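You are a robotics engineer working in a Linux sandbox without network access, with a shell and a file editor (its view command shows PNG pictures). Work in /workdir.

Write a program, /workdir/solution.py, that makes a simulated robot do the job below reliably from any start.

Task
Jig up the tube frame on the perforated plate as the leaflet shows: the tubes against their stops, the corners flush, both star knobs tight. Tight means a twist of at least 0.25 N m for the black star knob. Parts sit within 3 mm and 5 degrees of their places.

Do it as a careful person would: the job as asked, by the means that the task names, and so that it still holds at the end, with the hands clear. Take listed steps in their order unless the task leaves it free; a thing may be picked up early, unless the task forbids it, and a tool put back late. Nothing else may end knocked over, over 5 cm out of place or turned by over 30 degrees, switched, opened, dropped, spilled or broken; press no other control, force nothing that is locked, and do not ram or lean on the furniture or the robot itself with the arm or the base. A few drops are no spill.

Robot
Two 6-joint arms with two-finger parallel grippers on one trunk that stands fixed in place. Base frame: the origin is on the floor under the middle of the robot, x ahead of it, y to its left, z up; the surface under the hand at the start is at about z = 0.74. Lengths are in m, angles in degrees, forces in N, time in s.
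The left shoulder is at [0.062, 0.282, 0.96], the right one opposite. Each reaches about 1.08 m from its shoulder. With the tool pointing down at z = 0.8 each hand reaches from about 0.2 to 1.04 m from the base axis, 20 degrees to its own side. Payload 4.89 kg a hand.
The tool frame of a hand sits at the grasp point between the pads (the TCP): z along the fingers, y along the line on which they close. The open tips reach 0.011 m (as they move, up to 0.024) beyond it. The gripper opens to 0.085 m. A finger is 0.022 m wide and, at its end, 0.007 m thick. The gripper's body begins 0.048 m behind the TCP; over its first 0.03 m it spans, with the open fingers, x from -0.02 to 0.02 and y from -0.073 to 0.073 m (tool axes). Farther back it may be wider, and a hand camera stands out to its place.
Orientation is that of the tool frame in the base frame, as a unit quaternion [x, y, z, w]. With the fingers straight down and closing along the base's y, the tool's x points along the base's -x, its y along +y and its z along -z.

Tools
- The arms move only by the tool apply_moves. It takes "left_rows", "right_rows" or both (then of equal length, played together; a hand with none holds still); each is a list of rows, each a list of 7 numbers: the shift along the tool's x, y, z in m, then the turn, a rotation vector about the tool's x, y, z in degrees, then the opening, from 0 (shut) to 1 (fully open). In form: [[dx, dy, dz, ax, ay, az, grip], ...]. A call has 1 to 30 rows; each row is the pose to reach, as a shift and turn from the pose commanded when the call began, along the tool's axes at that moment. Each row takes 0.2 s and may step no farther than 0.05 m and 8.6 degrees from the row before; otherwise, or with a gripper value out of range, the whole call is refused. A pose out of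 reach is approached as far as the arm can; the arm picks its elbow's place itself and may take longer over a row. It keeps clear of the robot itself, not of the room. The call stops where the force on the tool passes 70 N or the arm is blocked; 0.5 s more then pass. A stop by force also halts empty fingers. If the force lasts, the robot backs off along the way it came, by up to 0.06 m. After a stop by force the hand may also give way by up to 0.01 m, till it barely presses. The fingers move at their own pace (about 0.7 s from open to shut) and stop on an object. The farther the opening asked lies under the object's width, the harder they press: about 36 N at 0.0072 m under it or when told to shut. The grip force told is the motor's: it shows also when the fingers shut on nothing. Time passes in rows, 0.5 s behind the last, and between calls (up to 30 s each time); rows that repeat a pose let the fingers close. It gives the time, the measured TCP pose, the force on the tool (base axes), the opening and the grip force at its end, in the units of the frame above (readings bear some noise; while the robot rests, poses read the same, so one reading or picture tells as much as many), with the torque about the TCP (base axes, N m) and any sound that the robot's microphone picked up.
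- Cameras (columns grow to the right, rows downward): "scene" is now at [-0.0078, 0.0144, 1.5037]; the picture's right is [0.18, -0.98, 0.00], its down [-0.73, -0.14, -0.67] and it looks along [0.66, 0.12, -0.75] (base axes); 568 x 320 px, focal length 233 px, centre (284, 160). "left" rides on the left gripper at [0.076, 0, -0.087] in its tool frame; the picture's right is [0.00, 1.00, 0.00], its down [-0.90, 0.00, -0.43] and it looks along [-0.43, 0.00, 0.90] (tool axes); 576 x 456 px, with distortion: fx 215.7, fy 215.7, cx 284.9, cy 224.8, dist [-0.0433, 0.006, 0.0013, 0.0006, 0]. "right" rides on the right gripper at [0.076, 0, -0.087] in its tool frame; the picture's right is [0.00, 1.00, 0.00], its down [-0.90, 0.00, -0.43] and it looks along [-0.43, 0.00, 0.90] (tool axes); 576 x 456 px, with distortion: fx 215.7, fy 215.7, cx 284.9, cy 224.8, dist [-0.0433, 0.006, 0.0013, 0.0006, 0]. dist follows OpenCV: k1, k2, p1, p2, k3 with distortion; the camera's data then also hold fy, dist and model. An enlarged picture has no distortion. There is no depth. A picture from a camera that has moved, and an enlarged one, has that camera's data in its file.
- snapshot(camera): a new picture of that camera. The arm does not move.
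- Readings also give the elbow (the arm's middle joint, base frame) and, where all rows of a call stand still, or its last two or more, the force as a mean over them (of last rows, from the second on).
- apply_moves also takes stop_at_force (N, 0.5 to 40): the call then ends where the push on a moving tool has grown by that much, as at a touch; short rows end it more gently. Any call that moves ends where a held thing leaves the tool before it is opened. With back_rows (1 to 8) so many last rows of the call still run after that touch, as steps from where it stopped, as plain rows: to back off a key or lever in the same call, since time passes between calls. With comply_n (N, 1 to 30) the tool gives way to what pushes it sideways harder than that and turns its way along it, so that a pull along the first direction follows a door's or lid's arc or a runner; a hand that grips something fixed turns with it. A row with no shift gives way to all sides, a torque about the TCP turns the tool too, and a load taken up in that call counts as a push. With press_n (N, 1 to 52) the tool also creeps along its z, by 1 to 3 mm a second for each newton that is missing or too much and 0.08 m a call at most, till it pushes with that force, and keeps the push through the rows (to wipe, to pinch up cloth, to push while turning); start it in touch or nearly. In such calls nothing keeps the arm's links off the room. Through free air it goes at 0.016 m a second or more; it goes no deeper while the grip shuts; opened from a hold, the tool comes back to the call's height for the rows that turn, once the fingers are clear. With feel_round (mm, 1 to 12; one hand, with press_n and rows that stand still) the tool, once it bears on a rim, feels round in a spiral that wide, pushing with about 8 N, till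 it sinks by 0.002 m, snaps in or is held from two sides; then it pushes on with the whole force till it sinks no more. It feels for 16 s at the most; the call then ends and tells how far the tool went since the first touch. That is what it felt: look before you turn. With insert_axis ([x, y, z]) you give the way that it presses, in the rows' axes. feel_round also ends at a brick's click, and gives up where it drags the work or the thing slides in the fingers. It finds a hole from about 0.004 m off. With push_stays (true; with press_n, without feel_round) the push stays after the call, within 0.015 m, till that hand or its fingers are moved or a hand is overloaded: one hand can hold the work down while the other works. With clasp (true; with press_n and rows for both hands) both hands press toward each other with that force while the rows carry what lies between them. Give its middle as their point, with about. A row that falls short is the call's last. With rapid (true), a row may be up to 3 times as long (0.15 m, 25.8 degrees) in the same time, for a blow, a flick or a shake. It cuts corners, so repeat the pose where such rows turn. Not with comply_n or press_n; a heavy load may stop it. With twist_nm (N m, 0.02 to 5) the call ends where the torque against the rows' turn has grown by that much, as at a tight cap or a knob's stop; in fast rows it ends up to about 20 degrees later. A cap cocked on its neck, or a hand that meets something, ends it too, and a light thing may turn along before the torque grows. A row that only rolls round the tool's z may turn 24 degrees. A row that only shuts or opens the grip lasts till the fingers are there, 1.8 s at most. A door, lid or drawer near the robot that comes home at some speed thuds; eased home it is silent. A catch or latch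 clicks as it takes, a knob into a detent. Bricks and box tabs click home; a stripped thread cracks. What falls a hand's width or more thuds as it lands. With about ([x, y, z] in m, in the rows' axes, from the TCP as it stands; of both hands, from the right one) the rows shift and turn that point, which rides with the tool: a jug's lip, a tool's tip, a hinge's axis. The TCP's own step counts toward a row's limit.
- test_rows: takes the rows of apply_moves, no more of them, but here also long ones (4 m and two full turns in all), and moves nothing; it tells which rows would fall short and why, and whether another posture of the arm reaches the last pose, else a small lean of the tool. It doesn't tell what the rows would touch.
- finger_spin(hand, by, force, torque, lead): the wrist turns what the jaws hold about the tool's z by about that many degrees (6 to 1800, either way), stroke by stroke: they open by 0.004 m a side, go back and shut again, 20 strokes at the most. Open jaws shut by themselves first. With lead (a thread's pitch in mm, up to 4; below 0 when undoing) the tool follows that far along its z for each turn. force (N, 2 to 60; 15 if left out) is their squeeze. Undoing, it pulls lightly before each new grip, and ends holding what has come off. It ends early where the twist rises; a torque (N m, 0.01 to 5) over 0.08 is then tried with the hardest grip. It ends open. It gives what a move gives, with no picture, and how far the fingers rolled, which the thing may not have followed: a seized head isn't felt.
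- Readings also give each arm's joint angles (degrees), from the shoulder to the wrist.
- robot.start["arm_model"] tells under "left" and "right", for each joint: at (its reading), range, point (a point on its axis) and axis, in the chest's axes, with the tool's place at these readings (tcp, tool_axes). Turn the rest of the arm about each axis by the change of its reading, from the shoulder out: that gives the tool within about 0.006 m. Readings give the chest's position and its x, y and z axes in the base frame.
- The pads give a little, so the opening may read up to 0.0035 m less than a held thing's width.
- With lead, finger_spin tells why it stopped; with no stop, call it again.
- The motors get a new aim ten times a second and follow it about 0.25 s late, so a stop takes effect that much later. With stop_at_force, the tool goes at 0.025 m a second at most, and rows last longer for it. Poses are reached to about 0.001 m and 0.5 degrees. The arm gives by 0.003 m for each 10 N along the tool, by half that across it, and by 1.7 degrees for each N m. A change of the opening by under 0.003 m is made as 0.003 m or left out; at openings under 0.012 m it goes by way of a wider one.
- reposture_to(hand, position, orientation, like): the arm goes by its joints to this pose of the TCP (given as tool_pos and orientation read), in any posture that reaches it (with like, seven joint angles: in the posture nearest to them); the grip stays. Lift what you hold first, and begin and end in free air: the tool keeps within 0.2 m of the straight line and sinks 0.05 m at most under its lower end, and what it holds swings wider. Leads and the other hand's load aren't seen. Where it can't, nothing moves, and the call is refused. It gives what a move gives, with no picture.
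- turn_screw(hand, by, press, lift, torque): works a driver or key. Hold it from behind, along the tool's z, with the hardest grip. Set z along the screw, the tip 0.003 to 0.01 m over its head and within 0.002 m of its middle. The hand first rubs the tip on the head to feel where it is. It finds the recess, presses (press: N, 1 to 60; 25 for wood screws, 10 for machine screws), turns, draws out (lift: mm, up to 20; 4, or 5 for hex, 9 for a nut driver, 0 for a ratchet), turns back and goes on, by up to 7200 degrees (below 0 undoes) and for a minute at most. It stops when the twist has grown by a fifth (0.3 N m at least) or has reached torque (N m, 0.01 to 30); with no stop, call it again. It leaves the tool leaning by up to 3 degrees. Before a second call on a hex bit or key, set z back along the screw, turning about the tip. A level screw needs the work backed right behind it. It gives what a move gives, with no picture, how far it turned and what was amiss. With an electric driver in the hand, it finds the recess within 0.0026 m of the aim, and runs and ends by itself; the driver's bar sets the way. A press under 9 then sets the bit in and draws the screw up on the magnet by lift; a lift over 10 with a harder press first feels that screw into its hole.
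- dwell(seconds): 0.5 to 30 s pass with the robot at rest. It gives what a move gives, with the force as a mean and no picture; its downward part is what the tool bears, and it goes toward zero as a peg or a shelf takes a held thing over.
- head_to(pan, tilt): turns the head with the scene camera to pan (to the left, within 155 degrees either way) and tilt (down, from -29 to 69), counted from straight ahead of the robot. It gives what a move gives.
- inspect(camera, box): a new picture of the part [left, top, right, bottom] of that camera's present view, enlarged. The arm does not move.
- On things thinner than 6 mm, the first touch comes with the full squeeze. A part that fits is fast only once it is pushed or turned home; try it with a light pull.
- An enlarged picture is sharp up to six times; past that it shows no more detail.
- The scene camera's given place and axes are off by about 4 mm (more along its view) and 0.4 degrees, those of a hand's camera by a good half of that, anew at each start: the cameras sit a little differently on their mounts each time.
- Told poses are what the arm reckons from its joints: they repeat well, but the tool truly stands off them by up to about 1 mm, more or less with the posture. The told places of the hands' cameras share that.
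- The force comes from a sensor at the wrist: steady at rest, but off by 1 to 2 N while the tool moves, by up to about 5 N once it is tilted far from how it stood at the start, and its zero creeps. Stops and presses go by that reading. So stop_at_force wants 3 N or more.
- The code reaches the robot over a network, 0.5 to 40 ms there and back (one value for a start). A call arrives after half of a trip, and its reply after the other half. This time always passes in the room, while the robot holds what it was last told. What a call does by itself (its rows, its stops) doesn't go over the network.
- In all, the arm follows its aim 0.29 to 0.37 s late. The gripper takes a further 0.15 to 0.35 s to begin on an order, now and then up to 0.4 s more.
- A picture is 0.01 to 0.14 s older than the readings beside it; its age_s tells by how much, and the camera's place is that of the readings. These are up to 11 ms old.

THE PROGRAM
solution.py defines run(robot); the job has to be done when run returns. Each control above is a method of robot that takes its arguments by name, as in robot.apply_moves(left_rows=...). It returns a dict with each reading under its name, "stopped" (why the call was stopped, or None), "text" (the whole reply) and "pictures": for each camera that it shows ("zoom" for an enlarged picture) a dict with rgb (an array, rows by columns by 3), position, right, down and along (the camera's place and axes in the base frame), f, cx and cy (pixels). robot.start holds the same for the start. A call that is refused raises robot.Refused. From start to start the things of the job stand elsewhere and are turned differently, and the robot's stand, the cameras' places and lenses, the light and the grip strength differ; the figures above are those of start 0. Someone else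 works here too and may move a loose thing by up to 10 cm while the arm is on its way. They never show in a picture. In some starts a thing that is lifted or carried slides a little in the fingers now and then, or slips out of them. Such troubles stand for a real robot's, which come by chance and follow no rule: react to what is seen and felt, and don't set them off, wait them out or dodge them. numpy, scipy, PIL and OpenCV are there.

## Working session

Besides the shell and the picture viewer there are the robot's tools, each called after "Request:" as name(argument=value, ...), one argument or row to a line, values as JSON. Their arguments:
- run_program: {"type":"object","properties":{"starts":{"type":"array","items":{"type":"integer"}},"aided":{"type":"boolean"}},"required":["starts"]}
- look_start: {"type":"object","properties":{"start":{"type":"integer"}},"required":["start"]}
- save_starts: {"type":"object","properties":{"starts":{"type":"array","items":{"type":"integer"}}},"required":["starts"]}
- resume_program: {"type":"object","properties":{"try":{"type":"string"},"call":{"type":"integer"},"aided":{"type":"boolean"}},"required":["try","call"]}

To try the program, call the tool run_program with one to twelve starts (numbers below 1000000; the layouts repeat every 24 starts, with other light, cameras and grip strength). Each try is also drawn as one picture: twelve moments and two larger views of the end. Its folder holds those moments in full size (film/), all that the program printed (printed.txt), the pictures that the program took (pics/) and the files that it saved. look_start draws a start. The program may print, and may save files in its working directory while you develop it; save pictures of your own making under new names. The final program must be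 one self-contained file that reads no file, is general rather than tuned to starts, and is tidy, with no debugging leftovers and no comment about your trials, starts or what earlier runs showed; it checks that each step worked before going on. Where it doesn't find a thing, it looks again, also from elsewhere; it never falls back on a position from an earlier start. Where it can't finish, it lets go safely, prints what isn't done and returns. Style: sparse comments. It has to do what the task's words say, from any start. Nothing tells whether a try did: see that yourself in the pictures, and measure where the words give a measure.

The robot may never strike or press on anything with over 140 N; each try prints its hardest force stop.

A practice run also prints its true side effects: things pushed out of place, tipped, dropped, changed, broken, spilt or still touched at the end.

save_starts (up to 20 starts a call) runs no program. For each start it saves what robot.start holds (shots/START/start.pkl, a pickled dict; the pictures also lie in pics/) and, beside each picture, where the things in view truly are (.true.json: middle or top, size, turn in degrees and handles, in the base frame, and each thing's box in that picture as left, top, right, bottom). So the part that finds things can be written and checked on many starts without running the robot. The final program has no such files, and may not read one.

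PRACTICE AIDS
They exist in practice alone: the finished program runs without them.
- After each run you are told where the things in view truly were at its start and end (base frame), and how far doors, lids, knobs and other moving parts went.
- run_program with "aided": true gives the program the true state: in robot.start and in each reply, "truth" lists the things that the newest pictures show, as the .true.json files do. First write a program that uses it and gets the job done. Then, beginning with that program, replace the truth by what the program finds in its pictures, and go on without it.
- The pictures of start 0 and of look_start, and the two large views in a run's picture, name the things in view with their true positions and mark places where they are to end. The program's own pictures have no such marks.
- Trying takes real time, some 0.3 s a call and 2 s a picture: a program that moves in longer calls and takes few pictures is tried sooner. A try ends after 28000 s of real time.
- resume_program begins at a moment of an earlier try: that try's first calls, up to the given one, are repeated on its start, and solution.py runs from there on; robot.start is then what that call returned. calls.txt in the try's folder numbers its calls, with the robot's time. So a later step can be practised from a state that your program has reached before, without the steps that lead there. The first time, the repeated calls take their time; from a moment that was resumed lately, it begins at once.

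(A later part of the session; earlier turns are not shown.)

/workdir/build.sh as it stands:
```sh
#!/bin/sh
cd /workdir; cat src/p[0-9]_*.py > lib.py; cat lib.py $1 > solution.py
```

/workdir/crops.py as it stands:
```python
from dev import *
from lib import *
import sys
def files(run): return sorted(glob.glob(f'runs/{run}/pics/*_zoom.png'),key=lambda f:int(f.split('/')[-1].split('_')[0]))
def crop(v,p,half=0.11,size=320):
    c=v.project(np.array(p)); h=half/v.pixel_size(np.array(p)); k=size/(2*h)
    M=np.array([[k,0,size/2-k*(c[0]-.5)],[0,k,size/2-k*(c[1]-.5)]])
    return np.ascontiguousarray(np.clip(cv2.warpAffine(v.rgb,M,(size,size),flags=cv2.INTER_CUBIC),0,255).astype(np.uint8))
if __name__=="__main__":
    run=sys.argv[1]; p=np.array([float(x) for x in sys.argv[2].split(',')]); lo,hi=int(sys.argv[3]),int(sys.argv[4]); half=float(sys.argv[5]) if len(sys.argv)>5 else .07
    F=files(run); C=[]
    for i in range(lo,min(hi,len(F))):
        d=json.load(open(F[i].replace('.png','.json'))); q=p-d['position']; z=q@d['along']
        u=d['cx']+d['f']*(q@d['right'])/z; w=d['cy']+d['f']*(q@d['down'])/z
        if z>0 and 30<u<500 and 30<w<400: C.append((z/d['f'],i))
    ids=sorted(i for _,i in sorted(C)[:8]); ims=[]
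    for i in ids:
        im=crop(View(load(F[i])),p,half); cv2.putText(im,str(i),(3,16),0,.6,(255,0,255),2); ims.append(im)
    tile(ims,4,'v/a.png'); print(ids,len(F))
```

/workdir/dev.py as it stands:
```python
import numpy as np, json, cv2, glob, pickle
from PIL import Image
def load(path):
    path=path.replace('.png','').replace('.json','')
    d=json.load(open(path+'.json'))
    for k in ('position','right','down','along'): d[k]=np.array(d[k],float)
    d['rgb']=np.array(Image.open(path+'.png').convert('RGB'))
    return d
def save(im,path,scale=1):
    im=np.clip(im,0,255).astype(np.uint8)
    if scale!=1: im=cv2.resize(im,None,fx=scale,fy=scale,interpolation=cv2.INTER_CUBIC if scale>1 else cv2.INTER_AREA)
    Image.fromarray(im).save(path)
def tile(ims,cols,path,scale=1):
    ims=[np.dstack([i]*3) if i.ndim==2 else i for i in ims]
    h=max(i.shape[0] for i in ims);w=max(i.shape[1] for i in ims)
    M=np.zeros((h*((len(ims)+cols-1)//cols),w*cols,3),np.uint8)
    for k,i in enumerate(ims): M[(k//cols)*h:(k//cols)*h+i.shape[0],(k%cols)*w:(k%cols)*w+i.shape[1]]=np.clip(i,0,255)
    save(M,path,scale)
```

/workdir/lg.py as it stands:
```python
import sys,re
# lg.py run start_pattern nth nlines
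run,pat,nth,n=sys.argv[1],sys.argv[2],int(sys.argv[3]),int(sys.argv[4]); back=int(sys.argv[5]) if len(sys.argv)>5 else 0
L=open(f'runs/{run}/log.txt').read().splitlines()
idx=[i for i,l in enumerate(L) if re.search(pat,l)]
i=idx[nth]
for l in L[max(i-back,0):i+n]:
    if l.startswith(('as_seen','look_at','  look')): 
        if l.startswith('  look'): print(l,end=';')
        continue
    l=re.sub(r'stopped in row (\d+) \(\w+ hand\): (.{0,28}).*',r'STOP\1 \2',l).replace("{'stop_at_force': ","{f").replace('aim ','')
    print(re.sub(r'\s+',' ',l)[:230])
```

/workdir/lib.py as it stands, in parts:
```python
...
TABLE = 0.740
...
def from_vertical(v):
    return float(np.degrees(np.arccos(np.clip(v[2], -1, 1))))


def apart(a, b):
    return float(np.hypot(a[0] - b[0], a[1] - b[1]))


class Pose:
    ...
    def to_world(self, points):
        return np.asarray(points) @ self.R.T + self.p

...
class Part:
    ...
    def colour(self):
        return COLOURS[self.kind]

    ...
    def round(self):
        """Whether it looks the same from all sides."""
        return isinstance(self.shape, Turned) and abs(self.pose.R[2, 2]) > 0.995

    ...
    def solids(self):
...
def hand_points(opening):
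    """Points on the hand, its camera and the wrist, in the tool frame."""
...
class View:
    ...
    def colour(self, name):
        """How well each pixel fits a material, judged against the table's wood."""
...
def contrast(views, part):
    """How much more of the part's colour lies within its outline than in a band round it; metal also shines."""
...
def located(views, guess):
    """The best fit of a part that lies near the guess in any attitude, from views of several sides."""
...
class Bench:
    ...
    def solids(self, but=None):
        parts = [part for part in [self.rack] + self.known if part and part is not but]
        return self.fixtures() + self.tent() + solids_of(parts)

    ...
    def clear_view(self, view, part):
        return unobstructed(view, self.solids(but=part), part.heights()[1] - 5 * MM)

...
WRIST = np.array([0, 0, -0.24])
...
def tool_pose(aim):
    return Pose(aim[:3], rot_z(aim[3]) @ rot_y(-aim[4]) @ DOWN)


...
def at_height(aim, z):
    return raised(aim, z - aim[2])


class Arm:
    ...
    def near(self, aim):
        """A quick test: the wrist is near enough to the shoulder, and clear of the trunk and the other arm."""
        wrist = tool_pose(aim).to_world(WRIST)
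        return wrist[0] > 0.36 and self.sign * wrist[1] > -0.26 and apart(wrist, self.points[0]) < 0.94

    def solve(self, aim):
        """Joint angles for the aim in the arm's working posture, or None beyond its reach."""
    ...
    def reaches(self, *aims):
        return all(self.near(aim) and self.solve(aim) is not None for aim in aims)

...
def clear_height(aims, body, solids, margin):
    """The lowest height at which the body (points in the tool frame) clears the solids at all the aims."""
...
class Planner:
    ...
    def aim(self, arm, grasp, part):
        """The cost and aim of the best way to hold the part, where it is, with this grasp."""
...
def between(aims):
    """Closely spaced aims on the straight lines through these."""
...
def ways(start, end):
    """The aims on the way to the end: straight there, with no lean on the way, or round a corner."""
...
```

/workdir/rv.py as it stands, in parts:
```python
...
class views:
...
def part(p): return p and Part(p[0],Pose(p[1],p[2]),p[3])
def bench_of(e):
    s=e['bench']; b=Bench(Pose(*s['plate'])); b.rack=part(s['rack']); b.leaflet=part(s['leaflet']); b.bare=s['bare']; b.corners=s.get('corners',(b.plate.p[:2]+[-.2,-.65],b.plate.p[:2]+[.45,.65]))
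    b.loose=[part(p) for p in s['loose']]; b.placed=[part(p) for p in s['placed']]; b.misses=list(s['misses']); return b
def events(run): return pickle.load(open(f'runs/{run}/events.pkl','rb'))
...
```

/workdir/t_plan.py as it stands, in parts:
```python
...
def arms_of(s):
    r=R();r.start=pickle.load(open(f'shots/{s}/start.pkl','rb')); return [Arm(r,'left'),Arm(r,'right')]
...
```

```bash
cd /workdir && grep -n "fell short" -B14 -A12 runs/038_start66/printed.txt | cut -c1-260 | head -80; cat t_plan.py | head -40
```

```text
5-STUDY stop g0.72 at [ 60 354  12] -> stop t90 m1.10 | true t90 err [0 1 0]
6-DROPPED stop at [ 63 295 101]; looking again
7-STUDY stop g0.69 at [ 72 239  12] -> stop t90 m1.28 | true t90 err [ 0  0 -1]
8-stopped in row 1 (left hand): the held thing left the tool; the commanded pose is now the measured one; looking again
9-STUDY stop g0.70 at [ 80 228  12] -> stop t90 m1.28 | true t90 err [ 1  0 -1]
10-DROPPED stop at [-29 519  74]; looking again
11-STUDY stop g0.72 at [-30 519  20] -> stop t0 m1.23 | true t0 err [0 1 0]
12-stopped in row 5 (left hand): the held thing left the tool; the commanded pose is now the measured one; looking again
13-STUDY pin g0.77 at [-128  543   13] -> pin t80 m1.28 | true t79 err [0 1 1]
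14-PLAN drag long tube [  20 -194   12] c2.5
15-DROPPED short tube at [ -64 -409  153]; looking again
16-STUDY short tube g0.75 at [ -37 -409   12] -> short tube t0 m1.55 | true t0 err [1 0 0]
17-stopped in row 5 (left hand): the held thing left the tool; the commanded pose is now the measured one; looking again
18-STUDY ring g0.64 at [143 459   4] -> ring t0 m1.26 | true t0 err [0 0 0]
19:the hand fell short; looking again
20-STUDY ring g0.67 at [304 207   4] -> ring t0 m1.32 | true t0 err [1 0 0]
21-The frame is jigged up and both knobs are tight.
from ds import *
import time,sys
class R: pass
def arms_of(s):
    r=R();r.start=pickle.load(open(f'shots/{s}/start.pkl','rb')); return [Arm(r,'left'),Arm(r,'right')]
def play(B,arms,goal,row,quiet=True):
    for k in range(8):
        t=time.time();a=next_action(B,arms,goal);t=time.time()-t
        if a is None: row.append(f'{goal.kind}:NONE({t:.0f}s)');return False
        if arms[0] is not a.arm: arms.reverse()
        B.loose.remove(a.part)
        if isinstance(a,Slide): row.append(f'{"DRAW" if a.opening else "DRAG"} {a.part.kind} {a.arm.side[0]} {a.pick[3:].round()} {(a.shifts[-1][:2]*1e3).round()} c{a.cost:.1f} {t:.0f}s;');B.loose.append(a.goal);continue
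        if a.cost>3.5 or a.goal is not goal or t>4: row.append(f'{a.part.kind}{a.part.tilt or ""}{"" if a.goal is goal else " VIA"} {a.arm.side[0]} c{a.cost:.1f} {a.pick[3:].round()}>{a.place[3:].round()} {t:.0f}s;')
        if a.goal is goal: B.placed.append(goal);return True
        B.loose.append(a.goal)
    row.append('LOOP'); return False
if __name__=="__main__":
  for s in map(int,sys.argv[1:]):
    arms=arms_of(s); B=pickle.load(open(f'v/bench{s}.pkl','rb'));row=[];T=time.time()
    for kind,_,pose in steps(): play(B,arms,Part(kind,B.plate@pose),row)
    print(s,f'{time.time()-T:.0f}s',*row)
```

```bash
cd /workdir && python lg.py 038_start66 "fell short" 0 14 22; python lg.py 036_start66 "fell short" 0 4 12 2>/dev/null | head -20; grep -n "fell short" runs/*/log.txt | cut -c1-150 | head -30
```

```text
 t1457.1 l n14 [0.6962 0.2502 0.8803] [-7.5 -0.2] w26.8 F[ 0.6 0. -0.3] T[0.01 0.07 0. ] 
  look #206; held ring d [ 0.42 -0.13 0. ] turn [ 0. 0. -0.] alt [ 1.4 -0.2 -2.1]
 -> as_seen <ring [0.6949 0.25 0.8235] b0.0 t0 m0.00>
 t1459.0 l n3 [0.6941 0.2499 0.8803] [-8. 0.3] w26.8 F[ 0.6 0.1 -0.5] T[-0.01 0.06 -0.02] 
insert [ 0.6946 0.2499 0.8441 -7.643 0.0449]
 t1462.5 l n13 {f8} [0.695 0.2499 0.8444] [-7.5 0. ] w26.8 F[ 0.4 -0.3 1.2] T[ 0.05 -0.01 -0.01] STOP13 the force on the tool change
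 -> insert True
 t1464.0 l n1 [0.695 0.2499 0.8444] [-7.5 0. ] w38.0 F[ 0.3 -0.1 0.3] T[ 0.02 0. -0.01] 
check <ring [0.6962 0.2497 0.8235] b0.0 t0 m0.00> [ 0.695 0.2499 0.9044 -7.4529 0.0223]
 t1465.1 l n1 [0.695 0.25 0.8624] [-7.6 -0.2] w38.0 F[ 0.1 -0.8 0. ] T[ 0.12 -0.03 -0.03] 
 t1466.8 l n4 [0.6946 0.25 0.9042] [-7.5 0.4] w38.0 F[ 0.4 -0.5 -0.2] T[ 0.07 0.02 -0.02] 
  look #207; -> as_seen <ring [0.6952 0.25 0.8235] b0.0 t0 m0.00>
 confirmed <ring [0.6955 0.2501 0.8235] b0.0 t0 m0.47> d [0.3 0.08 0. ]
step_toward <ring [0.6957 0.0497 0.8235] b0.0 t0 m0.00>
take [left <ring [1.0002 0.3566 0.7445] b0.0 t0 m0.48> pick[ 1.0008 0.3564 0.7667 -22.643 12. ] place[ 0.6963 0.0494 0.8457 -22.643 12. ] open0.038 c3.1]
 t1470.7 l n3 [0.6945 0.2495 0.9865] [-7.5 0.2] w38.0 F[ 0.6 -0.2 -0.2] T[ 0.05 0.06 -0.03] 
 t1473.3 l n10 [0.9933 0.3551 0.9861] [-22.2 12.1] w38.0 F[-0.5 -0.1 0.5] T[ 0.02 -0.09 0.01] 
 t1474.4 l n2 [0.9938 0.355 0.9855] [-22.2 12.1] w38.0 F[-0.7 -0.1 0.7] T[ 0.03 -0.11 0.01] 
 ! take Surprise('the hand fell short')
 ! step_toward Surprise('the hand fell short')
look_again 0
empty_hand
 t1475.7 l n2 [0.9939 0.3551 0.986 ] [-22.2 12.2] w38.0 F[-0.5 -0.1 0.4] T[ 0.03 -0.09 0.02] 
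 t1479.7 l n11 [0.6957 0.1703 1.0484] [-0.5 0.3] w85.2 F[ 0.5 -0.2 -0.2] T[ 0.05 0.05 -0.01] 
 t1481.2 l n3 [0.6957 0.1694 1.0496] [ 0.1 -0.2] w85.2 F[0.2 0.1 0.1] T[ 0. 0.02 -0.01] 
  look #208; t1484.0 l n8 [0.6958 0.3904 1.0507] [ 0.1 -0.2] w85.2 F[ 0.6 -0.6 -0.4] T[ 0.07 0.05 -0.03] 
  look #209; t1486.8 l n8 [0.9038 0.4099 1.0504] [0.1 1.5] w85.2 F[ 0.3 -0.2 0. ] T[ 0.01 0.01 -0.01] 
  look #210; t1489.7 l n8 [0.8923 0.624 1.0491] [-0. 3.1] w85.2 F[ 0.4 -0.1 0.1] T[0.03 0.01 0. ] 
  look #211;runs/023_start24/log.txt:1110: ! check Surprise('the hand fell short')
runs/023_start24/log.txt:1292: ! check Surprise('the hand fell short')
runs/023_start29/log.txt:1022: ! check Surprise('the hand fell short')
runs/023_start29/log.txt:1062: ! check Surprise('the hand fell short')
runs/023_start29/log.txt:1102: ! check Surprise('the hand fell short')
runs/023_start29/log.txt:1143: ! check Surprise('the hand fell short')
runs/027_start80/log.txt:474: ! check Surprise('the hand fell short')
runs/027_start80/log.txt:513: ! check Surprise('the hand fell short')
runs/027_start80/log.txt:518: ! look_again Surprise('the hand fell short')
runs/027_start80/log.txt:556: ! check Surprise('the hand fell short')
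runs/027_start80/log.txt:561: ! look_again Surprise('the hand fell short')
runs/027_start80/log.txt:599: ! check Surprise('the hand fell short')
runs/029_start104/log.txt:660: ! study Surprise('the hand fell short')
runs/029_start104/log.txt:661: ! search Surprise('the hand fell short')
runs/029_start104/log.txt:662: ! look_again Surprise('the hand fell short')
runs/029_start104/log.txt:693: ! study Surprise('the hand fell short')
runs/029_start104/log.txt:694: ! search Surprise('the hand fell short')
runs/029_start104/log.txt:695: ! look_again Surprise('the hand fell short')
runs/029_start104/log.txt:726: ! study Surprise('the hand fell short')
runs/029_start104/log.txt:727: ! search Surprise('the hand fell short')
runs/029_start104/log.txt:728: ! look_again Surprise('the hand fell short')
runs/033_start3/log.txt:577: ! set_down Surprise('the hand fell short')
runs/033_start3/log.txt:578: ! step_toward Surprise('the hand fell short')
runs/035_start42/log.txt:663: ! fit_in Surprise('the hand fell short')
runs/035_start42/log.txt:664: ! step_toward Surprise('the hand fell short')
runs/037_start66/log.txt:626: ! take Surprise('the hand fell short')
runs/037_start66/log.txt:627: ! step_toward Surprise('the hand fell short')
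runs/037_start66/log.txt:661: ! study Surprise('the hand fell short')
runs/037_start66/log.txt:662: ! search Surprise('the hand fell short')
runs/037_start66/log.txt:663: ! look_again Surprise('the hand fell short')
```

```bash
cd /workdir && tail -n 5 runs/038_start66/calls.txt | cut -c1-300; grep -n "out of reach\|short" runs/038_start66/calls.txt | head; cat runs/038_start60/printed.txt | tail -30; cat x_inject.py
```

```text
901 1913.7 s apply_moves
902 1914.9 s apply_moves
903 1916.4 s apply_moves
904 1919.2 s apply_moves
905 1924.6 s apply_moves
DROPPED stop at [-125  280  136]; looking again
STUDY stop g0.82 at [-125  280   26] -> stop t0 m1.29 | true t0 err [0 0 0]
stopped in row 4 (left hand): the held thing left the tool; the commanded pose is now the measured one; looking again
STUDY bar g0.79 at [ 14 498   6] -> bar t0 m1.79 | true t0 err [-1  0  0]
DROPPED ring at [-80 301 142]; looking again
STUDY ring g0.71 at [-77 286  28] -> ring t0 m1.25 | true t0 err [ 0 -1  0]
the knob was missed; looking again
STUDY knob g0.71 at [ 85 306  13] -> knob t0 m1.33
DROPPED knob at [ 18 -73 172]; looking again
STUDY knob g0.58 at [-42 -54  83] -> None
STUDY knob g0.46 at [ 40 -34  66] -> None
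STUDY knob g0.40 at [-42  34  66] -> None
STUDY knob g0.38 at [36 62 88] -> None
STUDY knob g0.32 at [ 16 -66  66] -> None
no knob is within reach; looking again
STUDY knob g0.49 at [-44 -56  83] -> None
STUDY knob g0.40 at [-46  62  83] -> None
STUDY knob g0.39 at [ 40 -34  66] -> None
STUDY knob g0.34 at [  2 -54  83] -> None
STUDY knob g0.29 at [46 36 57] -> None
STUDY knob g0.21 at [-4 70 61] -> None
SKIP knob
The frame is jigged up and both knobs are tight.


# ======== development: let parts go on the way, and skip a step that fails
_run2 = run
def run(robot):
    rng = np.random.default_rng(int(sum(robot.start["left_tool_pos"]) * 1e4 + robot.start["pictures"]["left"]["rgb"].mean() * 100) + SEED)
    S = dict(arm=None, done=set(), n=0)
    fit, play, proceed = Job.fit_in, Arm.play, Job.proceed
    def _fit(self, aim, goal):
        k = self.goals.index(goal); S["job"] = self
        if k not in S["done"] and S["n"] < MOST:
            S["done"].add(k)
            if rng.random() < CHANCE.get(goal.kind, .3): S["arm"] = self.arm; S["late"] = rng.random() < LATE; S["share"] = rng.uniform(.3, 1) if not S["late"] else rng.uniform(0, .9)
        try: return fit(self, aim, goal)
        finally: S["arm"] = None
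    def _play(self, rows, **o):
        if S["arm"] is self and not o:
            job = S["job"]; P = np.array([self.tool.to_world(np.array(r[:3])) for r in rows])
            moving = np.linalg.norm(np.diff(np.vstack([self.tool.p, P])[:, :2], axis=0), axis=1) > .004
            near = np.flatnonzero(moving) if S["late"] else np.arange(len(P))
            if len(near):
                k = near[int(S["share"] * len(near))]; S["arm"] = None; S["n"] += 1
                g = min((self.opening + .012) / FULL_OPENING, 1)
                R = [[float(v) for v in r] + [float(self.grip if i < k else g)] for i, r in enumerate(rows[:k + 2])]
                self.grip = g
                self.read(robot.apply_moves(**{self.side + "_rows": R}))
                kind = job.load.kind; job.load = None
                raise Surprise(f"DROPPED {kind} at {((P[k] - [*job.bench.plate.p[:2], TABLE]) * 1e3).round().astype(int)}")
        return play(self, rows, **o)
    def _proceed(self, goal):
        if self.goals.index(goal) >= UNTIL: raise Unfinished("dev end")
        try: proceed(self, goal); S["bad"] = 0
        except Surprise as e:
            S["bad"] = S.get("bad", 0) + 1
            if S["bad"] < 3 or "within reach" not in str(e): raise
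            print("SKIP", goal.kind); S["bad"] = 0
            self.bench.placed.append(goal); self.tight.append(goal)
            if not self.bench.missing(goal.kind) >= 0: self.bench.loose.remove([p for p in self.bench.loose if p.kind == goal.kind][0])
    Job.fit_in, Arm.play, Job.proceed = _fit, _play, _proceed
    _run2(robot)
```

```bash
cd /workdir && sh build.sh && cat > t_r.py <<'E'
from rv import *
from t_plan import arms_of
np.set_printoptions(precision=3,suppress=True)
L,R=arms_of(0)
print(L.limits, L.points)
for z in (.7667,.8267,.8667,.9,.95,.9865):
  for x in (1.0008,.9938,.98):
    a=np.array([x,.3564,z,-22.6,12]); w=tool_pose(a).to_world(WRIST)
    print(z,x,L.near(a),L.solve(a),round(apart(w,L.points[0]),3))
E
python t_r.py; ls shots; grep -n "t147[034]" runs/038_start66/log.txt | head -3; python - <<'E'
import pickle
E=pickle.load(open('/workdir/runs/038_start66/events.pkl','rb'))
print([(i,e['what'],e['n']) for i,e in enumerate(E)][-12:])
E
```

```text
[[-170.  170.]
 [ -95.  112.]
 [   2.  164.]
 [ -66.  273.]
 [-170.  170.]
 [-175.  175.]] [[0.06  0.42  0.96 ]
 [0.062 0.282 0.96 ]
 [0.121 0.414 1.381]
 [0.506 0.419 1.304]
 [0.508 0.292 1.304]
 [0.608 0.294 1.204]]
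0.7667 1.0008 True [ -5.798  73.276  31.073 114.945  84.333 -27.858] 0.896
0.7667 0.9938 True [ -5.844  71.594  34.555 116.741  84.325 -27.903] 0.889
0.7667 0.98 True [ -5.937  68.663  40.621 119.866  84.308 -27.995] 0.875
0.8267 1.0008 True [ -5.798  70.034  28.767 109.397  84.333 -27.858] 0.896
0.8267 0.9938 True [ -5.844  68.2    32.484 111.275  84.325 -27.903] 0.889
0.8267 0.98 True [ -5.937  65.051  38.838 114.471  84.308 -27.995] 0.875
0.8667 1.0008 True [ -5.798  68.688  25.603 104.887  84.333 -27.858] 0.896
0.8667 0.9938 True [ -5.844  66.654  29.683 106.928  84.325 -27.903] 0.889
0.8667 0.98 True [ -5.937  63.246  36.469 110.296  84.308 -27.995] 0.875
0.9 1.0008 True [ -5.798  68.24   21.635 100.472  84.333 -27.858] 0.896
0.9 0.9938 True [ -5.844  65.938  26.232 102.761  84.325 -27.903] 0.889
0.9 0.98 True [ -5.937  62.189  33.641 106.412  84.308 -27.995] 0.875
0.95 1.0008 True None 0.896
0.95 0.9938 True [ -5.845  66.314  18.182  95.089  84.325 -27.903] 0.889
0.95 0.98 True [ -5.937  61.616  27.445  99.643  84.308 -27.995] 0.875
0.9865 1.0008 True None 0.896
0.9865 0.9938 True None 0.889
0.9865 0.98 True [ -5.937  62.383  20.601  93.567  84.308 -27.995] 0.875
0
1
10
11
14
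2
3
4
5
6
7
8
9
1289:  t1470.7 l n3  aim [0.6945 0.2495 0.9865] [-7.5  0.2] w38.0 F[ 0.6 -0.2 -0.2] T[ 0.05  0.06 -0.03]  
1290:  t1473.3 l n10  aim [0.9933 0.3551 0.9861] [-22.2  12.1] w38.0 F[-0.5 -0.1  0.5] T[ 0.02 -0.09  0.01]  
1291:  t1474.4 l n2  aim [0.9938 0.355  0.9855] [-22.2  12.1] w38.0 F[-0.7 -0.1  0.7] T[ 0.03 -0.11  0.01]  
[(44, 'step_toward', 181), (45, 'step_toward', 184), (46, 'step_toward', 187), (47, 'search', 198), (48, 'study', 198), (49, 'step_toward', 205), (50, 'step_toward', 208), (51, 'search', 218), (52, 'study', 218), (53, 'step_toward', 224), (54, 'step_toward', 227), (55, 'step_toward', 231)]
```

```bash
cd /workdir && grep -n "DROPPED knob" -A3 runs/038_start60/log.txt | head; grep -n "^study\|look #\|STUDY" runs/038_start60/log.txt | tail -75 | cut -c1-120 | awk '{printf "%s | ", $0} END {print ""}' | sed 's/[0-9]*:  look //g' | fold -w 220; grep -n "plate <" runs/038_start60/log.txt | tail -1
```

```text
1047: ! fit_in Surprise('DROPPED knob at [ 18 -73 172]')
1048: ! step_toward Surprise('DROPPED knob at [ 18 -73 172]')
1049-look_again 0
1050-empty_hand
1051-  t1139.3 l n3  aim [ 0.6964 -0.1437  0.9499] [-30.1  11.6] w55.8 F[-0.7 -0.9 -0.7] T[ 0.11 -0.13  0.02]  
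#158 | #159 | #160 | #161 | 1093:STUDY knob g0.46 at [ 40 -34  66] -> None | 1094:study 4x<knob [ 0.6527 -0.0157  0.806 ] b-90.0 t90 m0.40> | #162 | #163 | #164 | #165 | 1103:STUDY knob g0.40 at [-42  34  66] -> None | 1
104:study 6x<knob [0.7307 0.0123 0.828 ] b-131.8 t90 m0.38> | #166 | #167 | #168 | #169 | 1113:STUDY knob g0.38 at [36 62 88] -> None | 1114:study 2x<knob [ 0.7107 -0.1157  0.806 ] b-90.0 t90 m0.32> | #170 | #171 | #172 
| #173 | 1123:STUDY knob g0.32 at [ 16 -66  66] -> None | #174 | #175 | #176 | #177 | #178 | #179 | #180 | #181 | #182 | #183 | #184 | #185 | #186 | 1161:study 6x<knob [ 0.6507 -0.1057  0.8235] b-90.0 t50 m0.49> | #187 |
 #188 | #189 | #190 | 1170:STUDY knob g0.49 at [-44 -56  83] -> None | 1171:study 5x<knob [0.6487 0.0123 0.8235] b-90.0 t50 m0.40> | #191 | #192 | #193 | #194 | 1180:STUDY knob g0.40 at [-46  62  83] -> None | 1181:study
 6x<knob [ 0.7347 -0.0837  0.806 ] b91.8 t90 m0.39> | #195 | #196 | #197 | #198 | 1190:STUDY knob g0.39 at [ 40 -34  66] -> None | 1191:study 1x<knob [ 0.6967 -0.1037  0.8235] b-62.7 t50 m0.34> | #199 | #200 | #201 | #20
2 | 1200:STUDY knob g0.34 at [  2 -54  83] -> None | 1201:study 2x<knob [ 0.7407 -0.0137  0.797 ] b0.0 t180 m0.29> | #203 | #204 | #205 | #206 | 1210:STUDY knob g0.29 at [46 36 57] -> None | 1211:study 1x<knob [0.6907 0.
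0203 0.8015] b-90.0 t50 m0.21> | #207 | #208 | #209 | #210 | 1220:STUDY knob g0.21 at [-4 70 61] -> None | #211 | #212 | #213 | 
1229:   missing {} plate <[ 0.6947 -0.0497  0.782 ] [ 0.  0. -0.]>
```

```bash
cd /workdir && cat > t_r2.py <<'E'
from rv import *
from t_plan import arms_of
np.set_printoptions(precision=3,suppress=True)
L,R=arms_of(0)
E=events('038_start66'); B=bench_of(E[50]); solids=B.solids()
print(B.leaflet.pose.p,B.leaflet.pose.yaw)
start=np.array([0.6946,0.25,0.9042,-7.5,.4]); aim=np.array([1.0008,.3564,.7667,-22.643,12])
body=hand_points(.038); margin=.012
end=max(clear_height([aim],body,solids,margin),aim[2]+.06); print(end)
for way in ways(start,aim):
    path=between([start,*way]); h=clear_height(path,body,solids,margin)
    r=[L.reaches(at_height(a,max(h,end))) for a in path]
    print(way[0],round(h,3),len(path),''.join('.X'[not k] for k in r))
E
python t_r2.py
```

```text
[0.916 0.064 0.74 ] 0.0
0.9866609172583382
[  1.001   0.356   0.767 -22.643  12.   ] 0.987 23 .....................XX
[ 0.695  0.25   0.904 -7.5    0.   ] 0.99 29 ...................XXXXXXXXXX
[  0.767   0.339   0.863 -12.043   3.88 ] 0.987 26 ........................XX
[  0.889   0.381   0.808 -18.1     8.52 ] 0.987 26 ........................XX
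[  0.806   0.225   0.863 -12.043   3.88 ] 0.987 26 ........................XX
[  0.929   0.268   0.808 -18.1     8.52 ] 1.019 26 .....................XXXXX
[  0.747   0.395   0.863 -12.043   3.88 ] 0.987 31 .............................XX
[  0.87    0.438   0.808 -18.1     8.52 ] 0.987 31 .............................XX
[  0.826   0.169   0.863 -12.043   3.88 ] 1.001 31 ...........................XXXX
[  0.948   0.211   0.808 -18.1     8.52 ] 1.059 31 ................XXXXXXXXXXXXXXX
[  0.721   0.471   0.863 -12.043   3.88 ] 0.987 38 ....................................XX
[  0.843   0.513   0.808 -18.1     8.52 ] 0.987 38 ....................................XX
[  0.852   0.093   0.863 -12.043   3.88 ] 1.057 38 ........................XXXXXXXXXXXXXX
[  0.975   0.136   0.808 -18.1     8.52 ] 1.061 38 ................XXXXXXXXXXXXXXXXXXXXXX
```

```bash
cd /workdir && python crops.py 038_start60 0.71,-0.10,0.80 144 214 0.11
```

```text
[159, 161, 171, 173, 196, 202, 204, 206] 214
```

View /workdir/v/a.png

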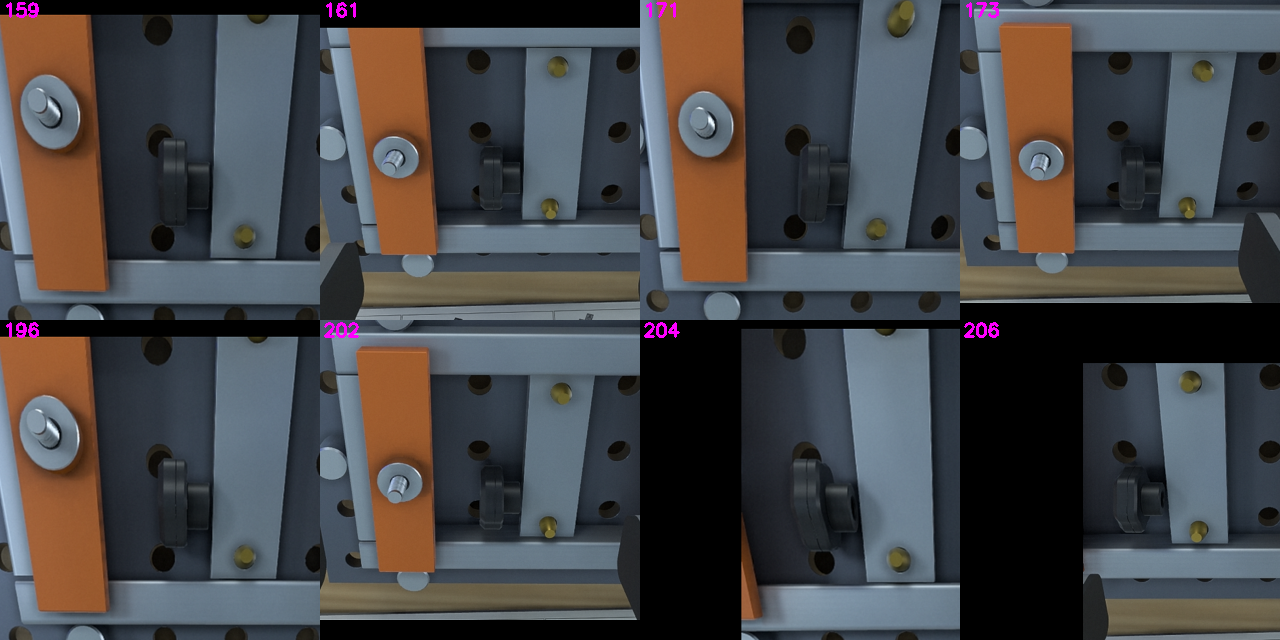

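```bash
cd /workdir && cat > t_k.py <<'E'
from rv import *
np.set_printoptions(precision=3,suppress=True)
E=events('038_start60'); V=views('038_start60')
for i,e in enumerate(E):
    if e['what']=='study' and e['args'][0][0]=='knob':
        B=bench_of(e); vs=V[e['n']:e['n']+4]; G=[part(p) for p in e['args']]
        out=[]
        for g in G[:3]:
            cv=[B.clear_view(v,g) for v in vs]; p=located(cv,g); c=contrast(cv,p)
            out.append(f"{((p.middle-[*B.plate.p[:2],TABLE])*1e3).round()} t{from_vertical(p.axis):.0f} b{p.bearing:.0f} agree{p.merit-c:.2f} c{c:.2f}")
        print(i,e['n'],*out,sep=' | ',flush=True)
v=V[159]
import cv2
a,b,l=np.moveaxis(v.tones,-1,0); cool=2*a+1.4*b
f=lambda x:np.dstack([np.clip(x*255,0,255)]*3).astype(np.uint8)
tile([v.rgb.astype(np.uint8),f(v.colour('black')),f(cool/2),f((l+2)/2.5)],2,'v/a.png')
E
OMP_NUM_THREADS=1 python t_k.py
```

```text
32 | 134 | [ 85. 306.  15.] t1 b-70 agree0.67 c0.80 | [ 85. 306.  15.] t1 b-65 agree0.67 c0.80
36 | 154 | [-43. -62.  67.] t112 b-91 agree0.18 c0.32 | [-44. -72.  60.] t68 b90 agree0.16 c0.35 | [-45. -59.  86.] t149 b-72 agree0.11 c0.25
37 | 158 | [ 29. -37.  53.] t112 b90 agree0.27 c0.32 | [ 44. -44.  85.] t74 b-0 agree0.29 c0.21 | [ 41. -61.  83.] t163 b81 agree0.14 c0.31
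38 | 162 | [-43.  35.  73.] t88 b-90 agree0.27 c0.29 | [-46.  56.  80.] t76 b-179 agree0.11 c0.34 | [-48.  63.  91.] t79 b90 agree0.26 c0.17
39 | 166 | [47. 61. 70.] t71 b-0 agree0.21 c0.27 | [44. 46. 87.] t73 b-2 agree0.27 c0.24 | [42. 34. 56.] t76 b-89 agree0.17 c0.38
40 | 170 | [ 25. -61.  82.] t55 b-105 agree0.13 c0.27 | [ 16. -63.  70.] t114 b-90 agree0.13 c0.26
44 | 187 | [-43. -62.  68.] t112 b-91 agree0.19 c0.35 | [-46. -57.  79.] t77 b-179 agree0.14 c0.39 | [-46. -65.  92.] t84 b-91 agree0.22 c0.22
45 | 191 | [-45.  58.  78.] t74 b179 agree0.16 c0.29 | [-40.  36.  55.] t107 b-90 agree0.12 c0.39 | [-47.  47.  86.] t77 b179 agree0.13 c0.28
46 | 195 | [ 37. -34.  69.] t91 b88 agree0.30 c0.30 | [ 39. -58.  70.] t25 b-29 agree0.15 c0.32 | [ 42. -61.  67.] t124 b-95 agree0.18 c0.33
47 | 199 | [ 11. -63.  68.] t112 b-90 agree0.11 c0.27
48 | 203 | [51. 39. 47.] t112 b-90 agree0.15 c0.24 | [52. 63. 66.] t106 b90 agree0.14 c0.21
49 | 207 | [-0. 68. 58.] t88 b89 agree0.18 c0.28
```

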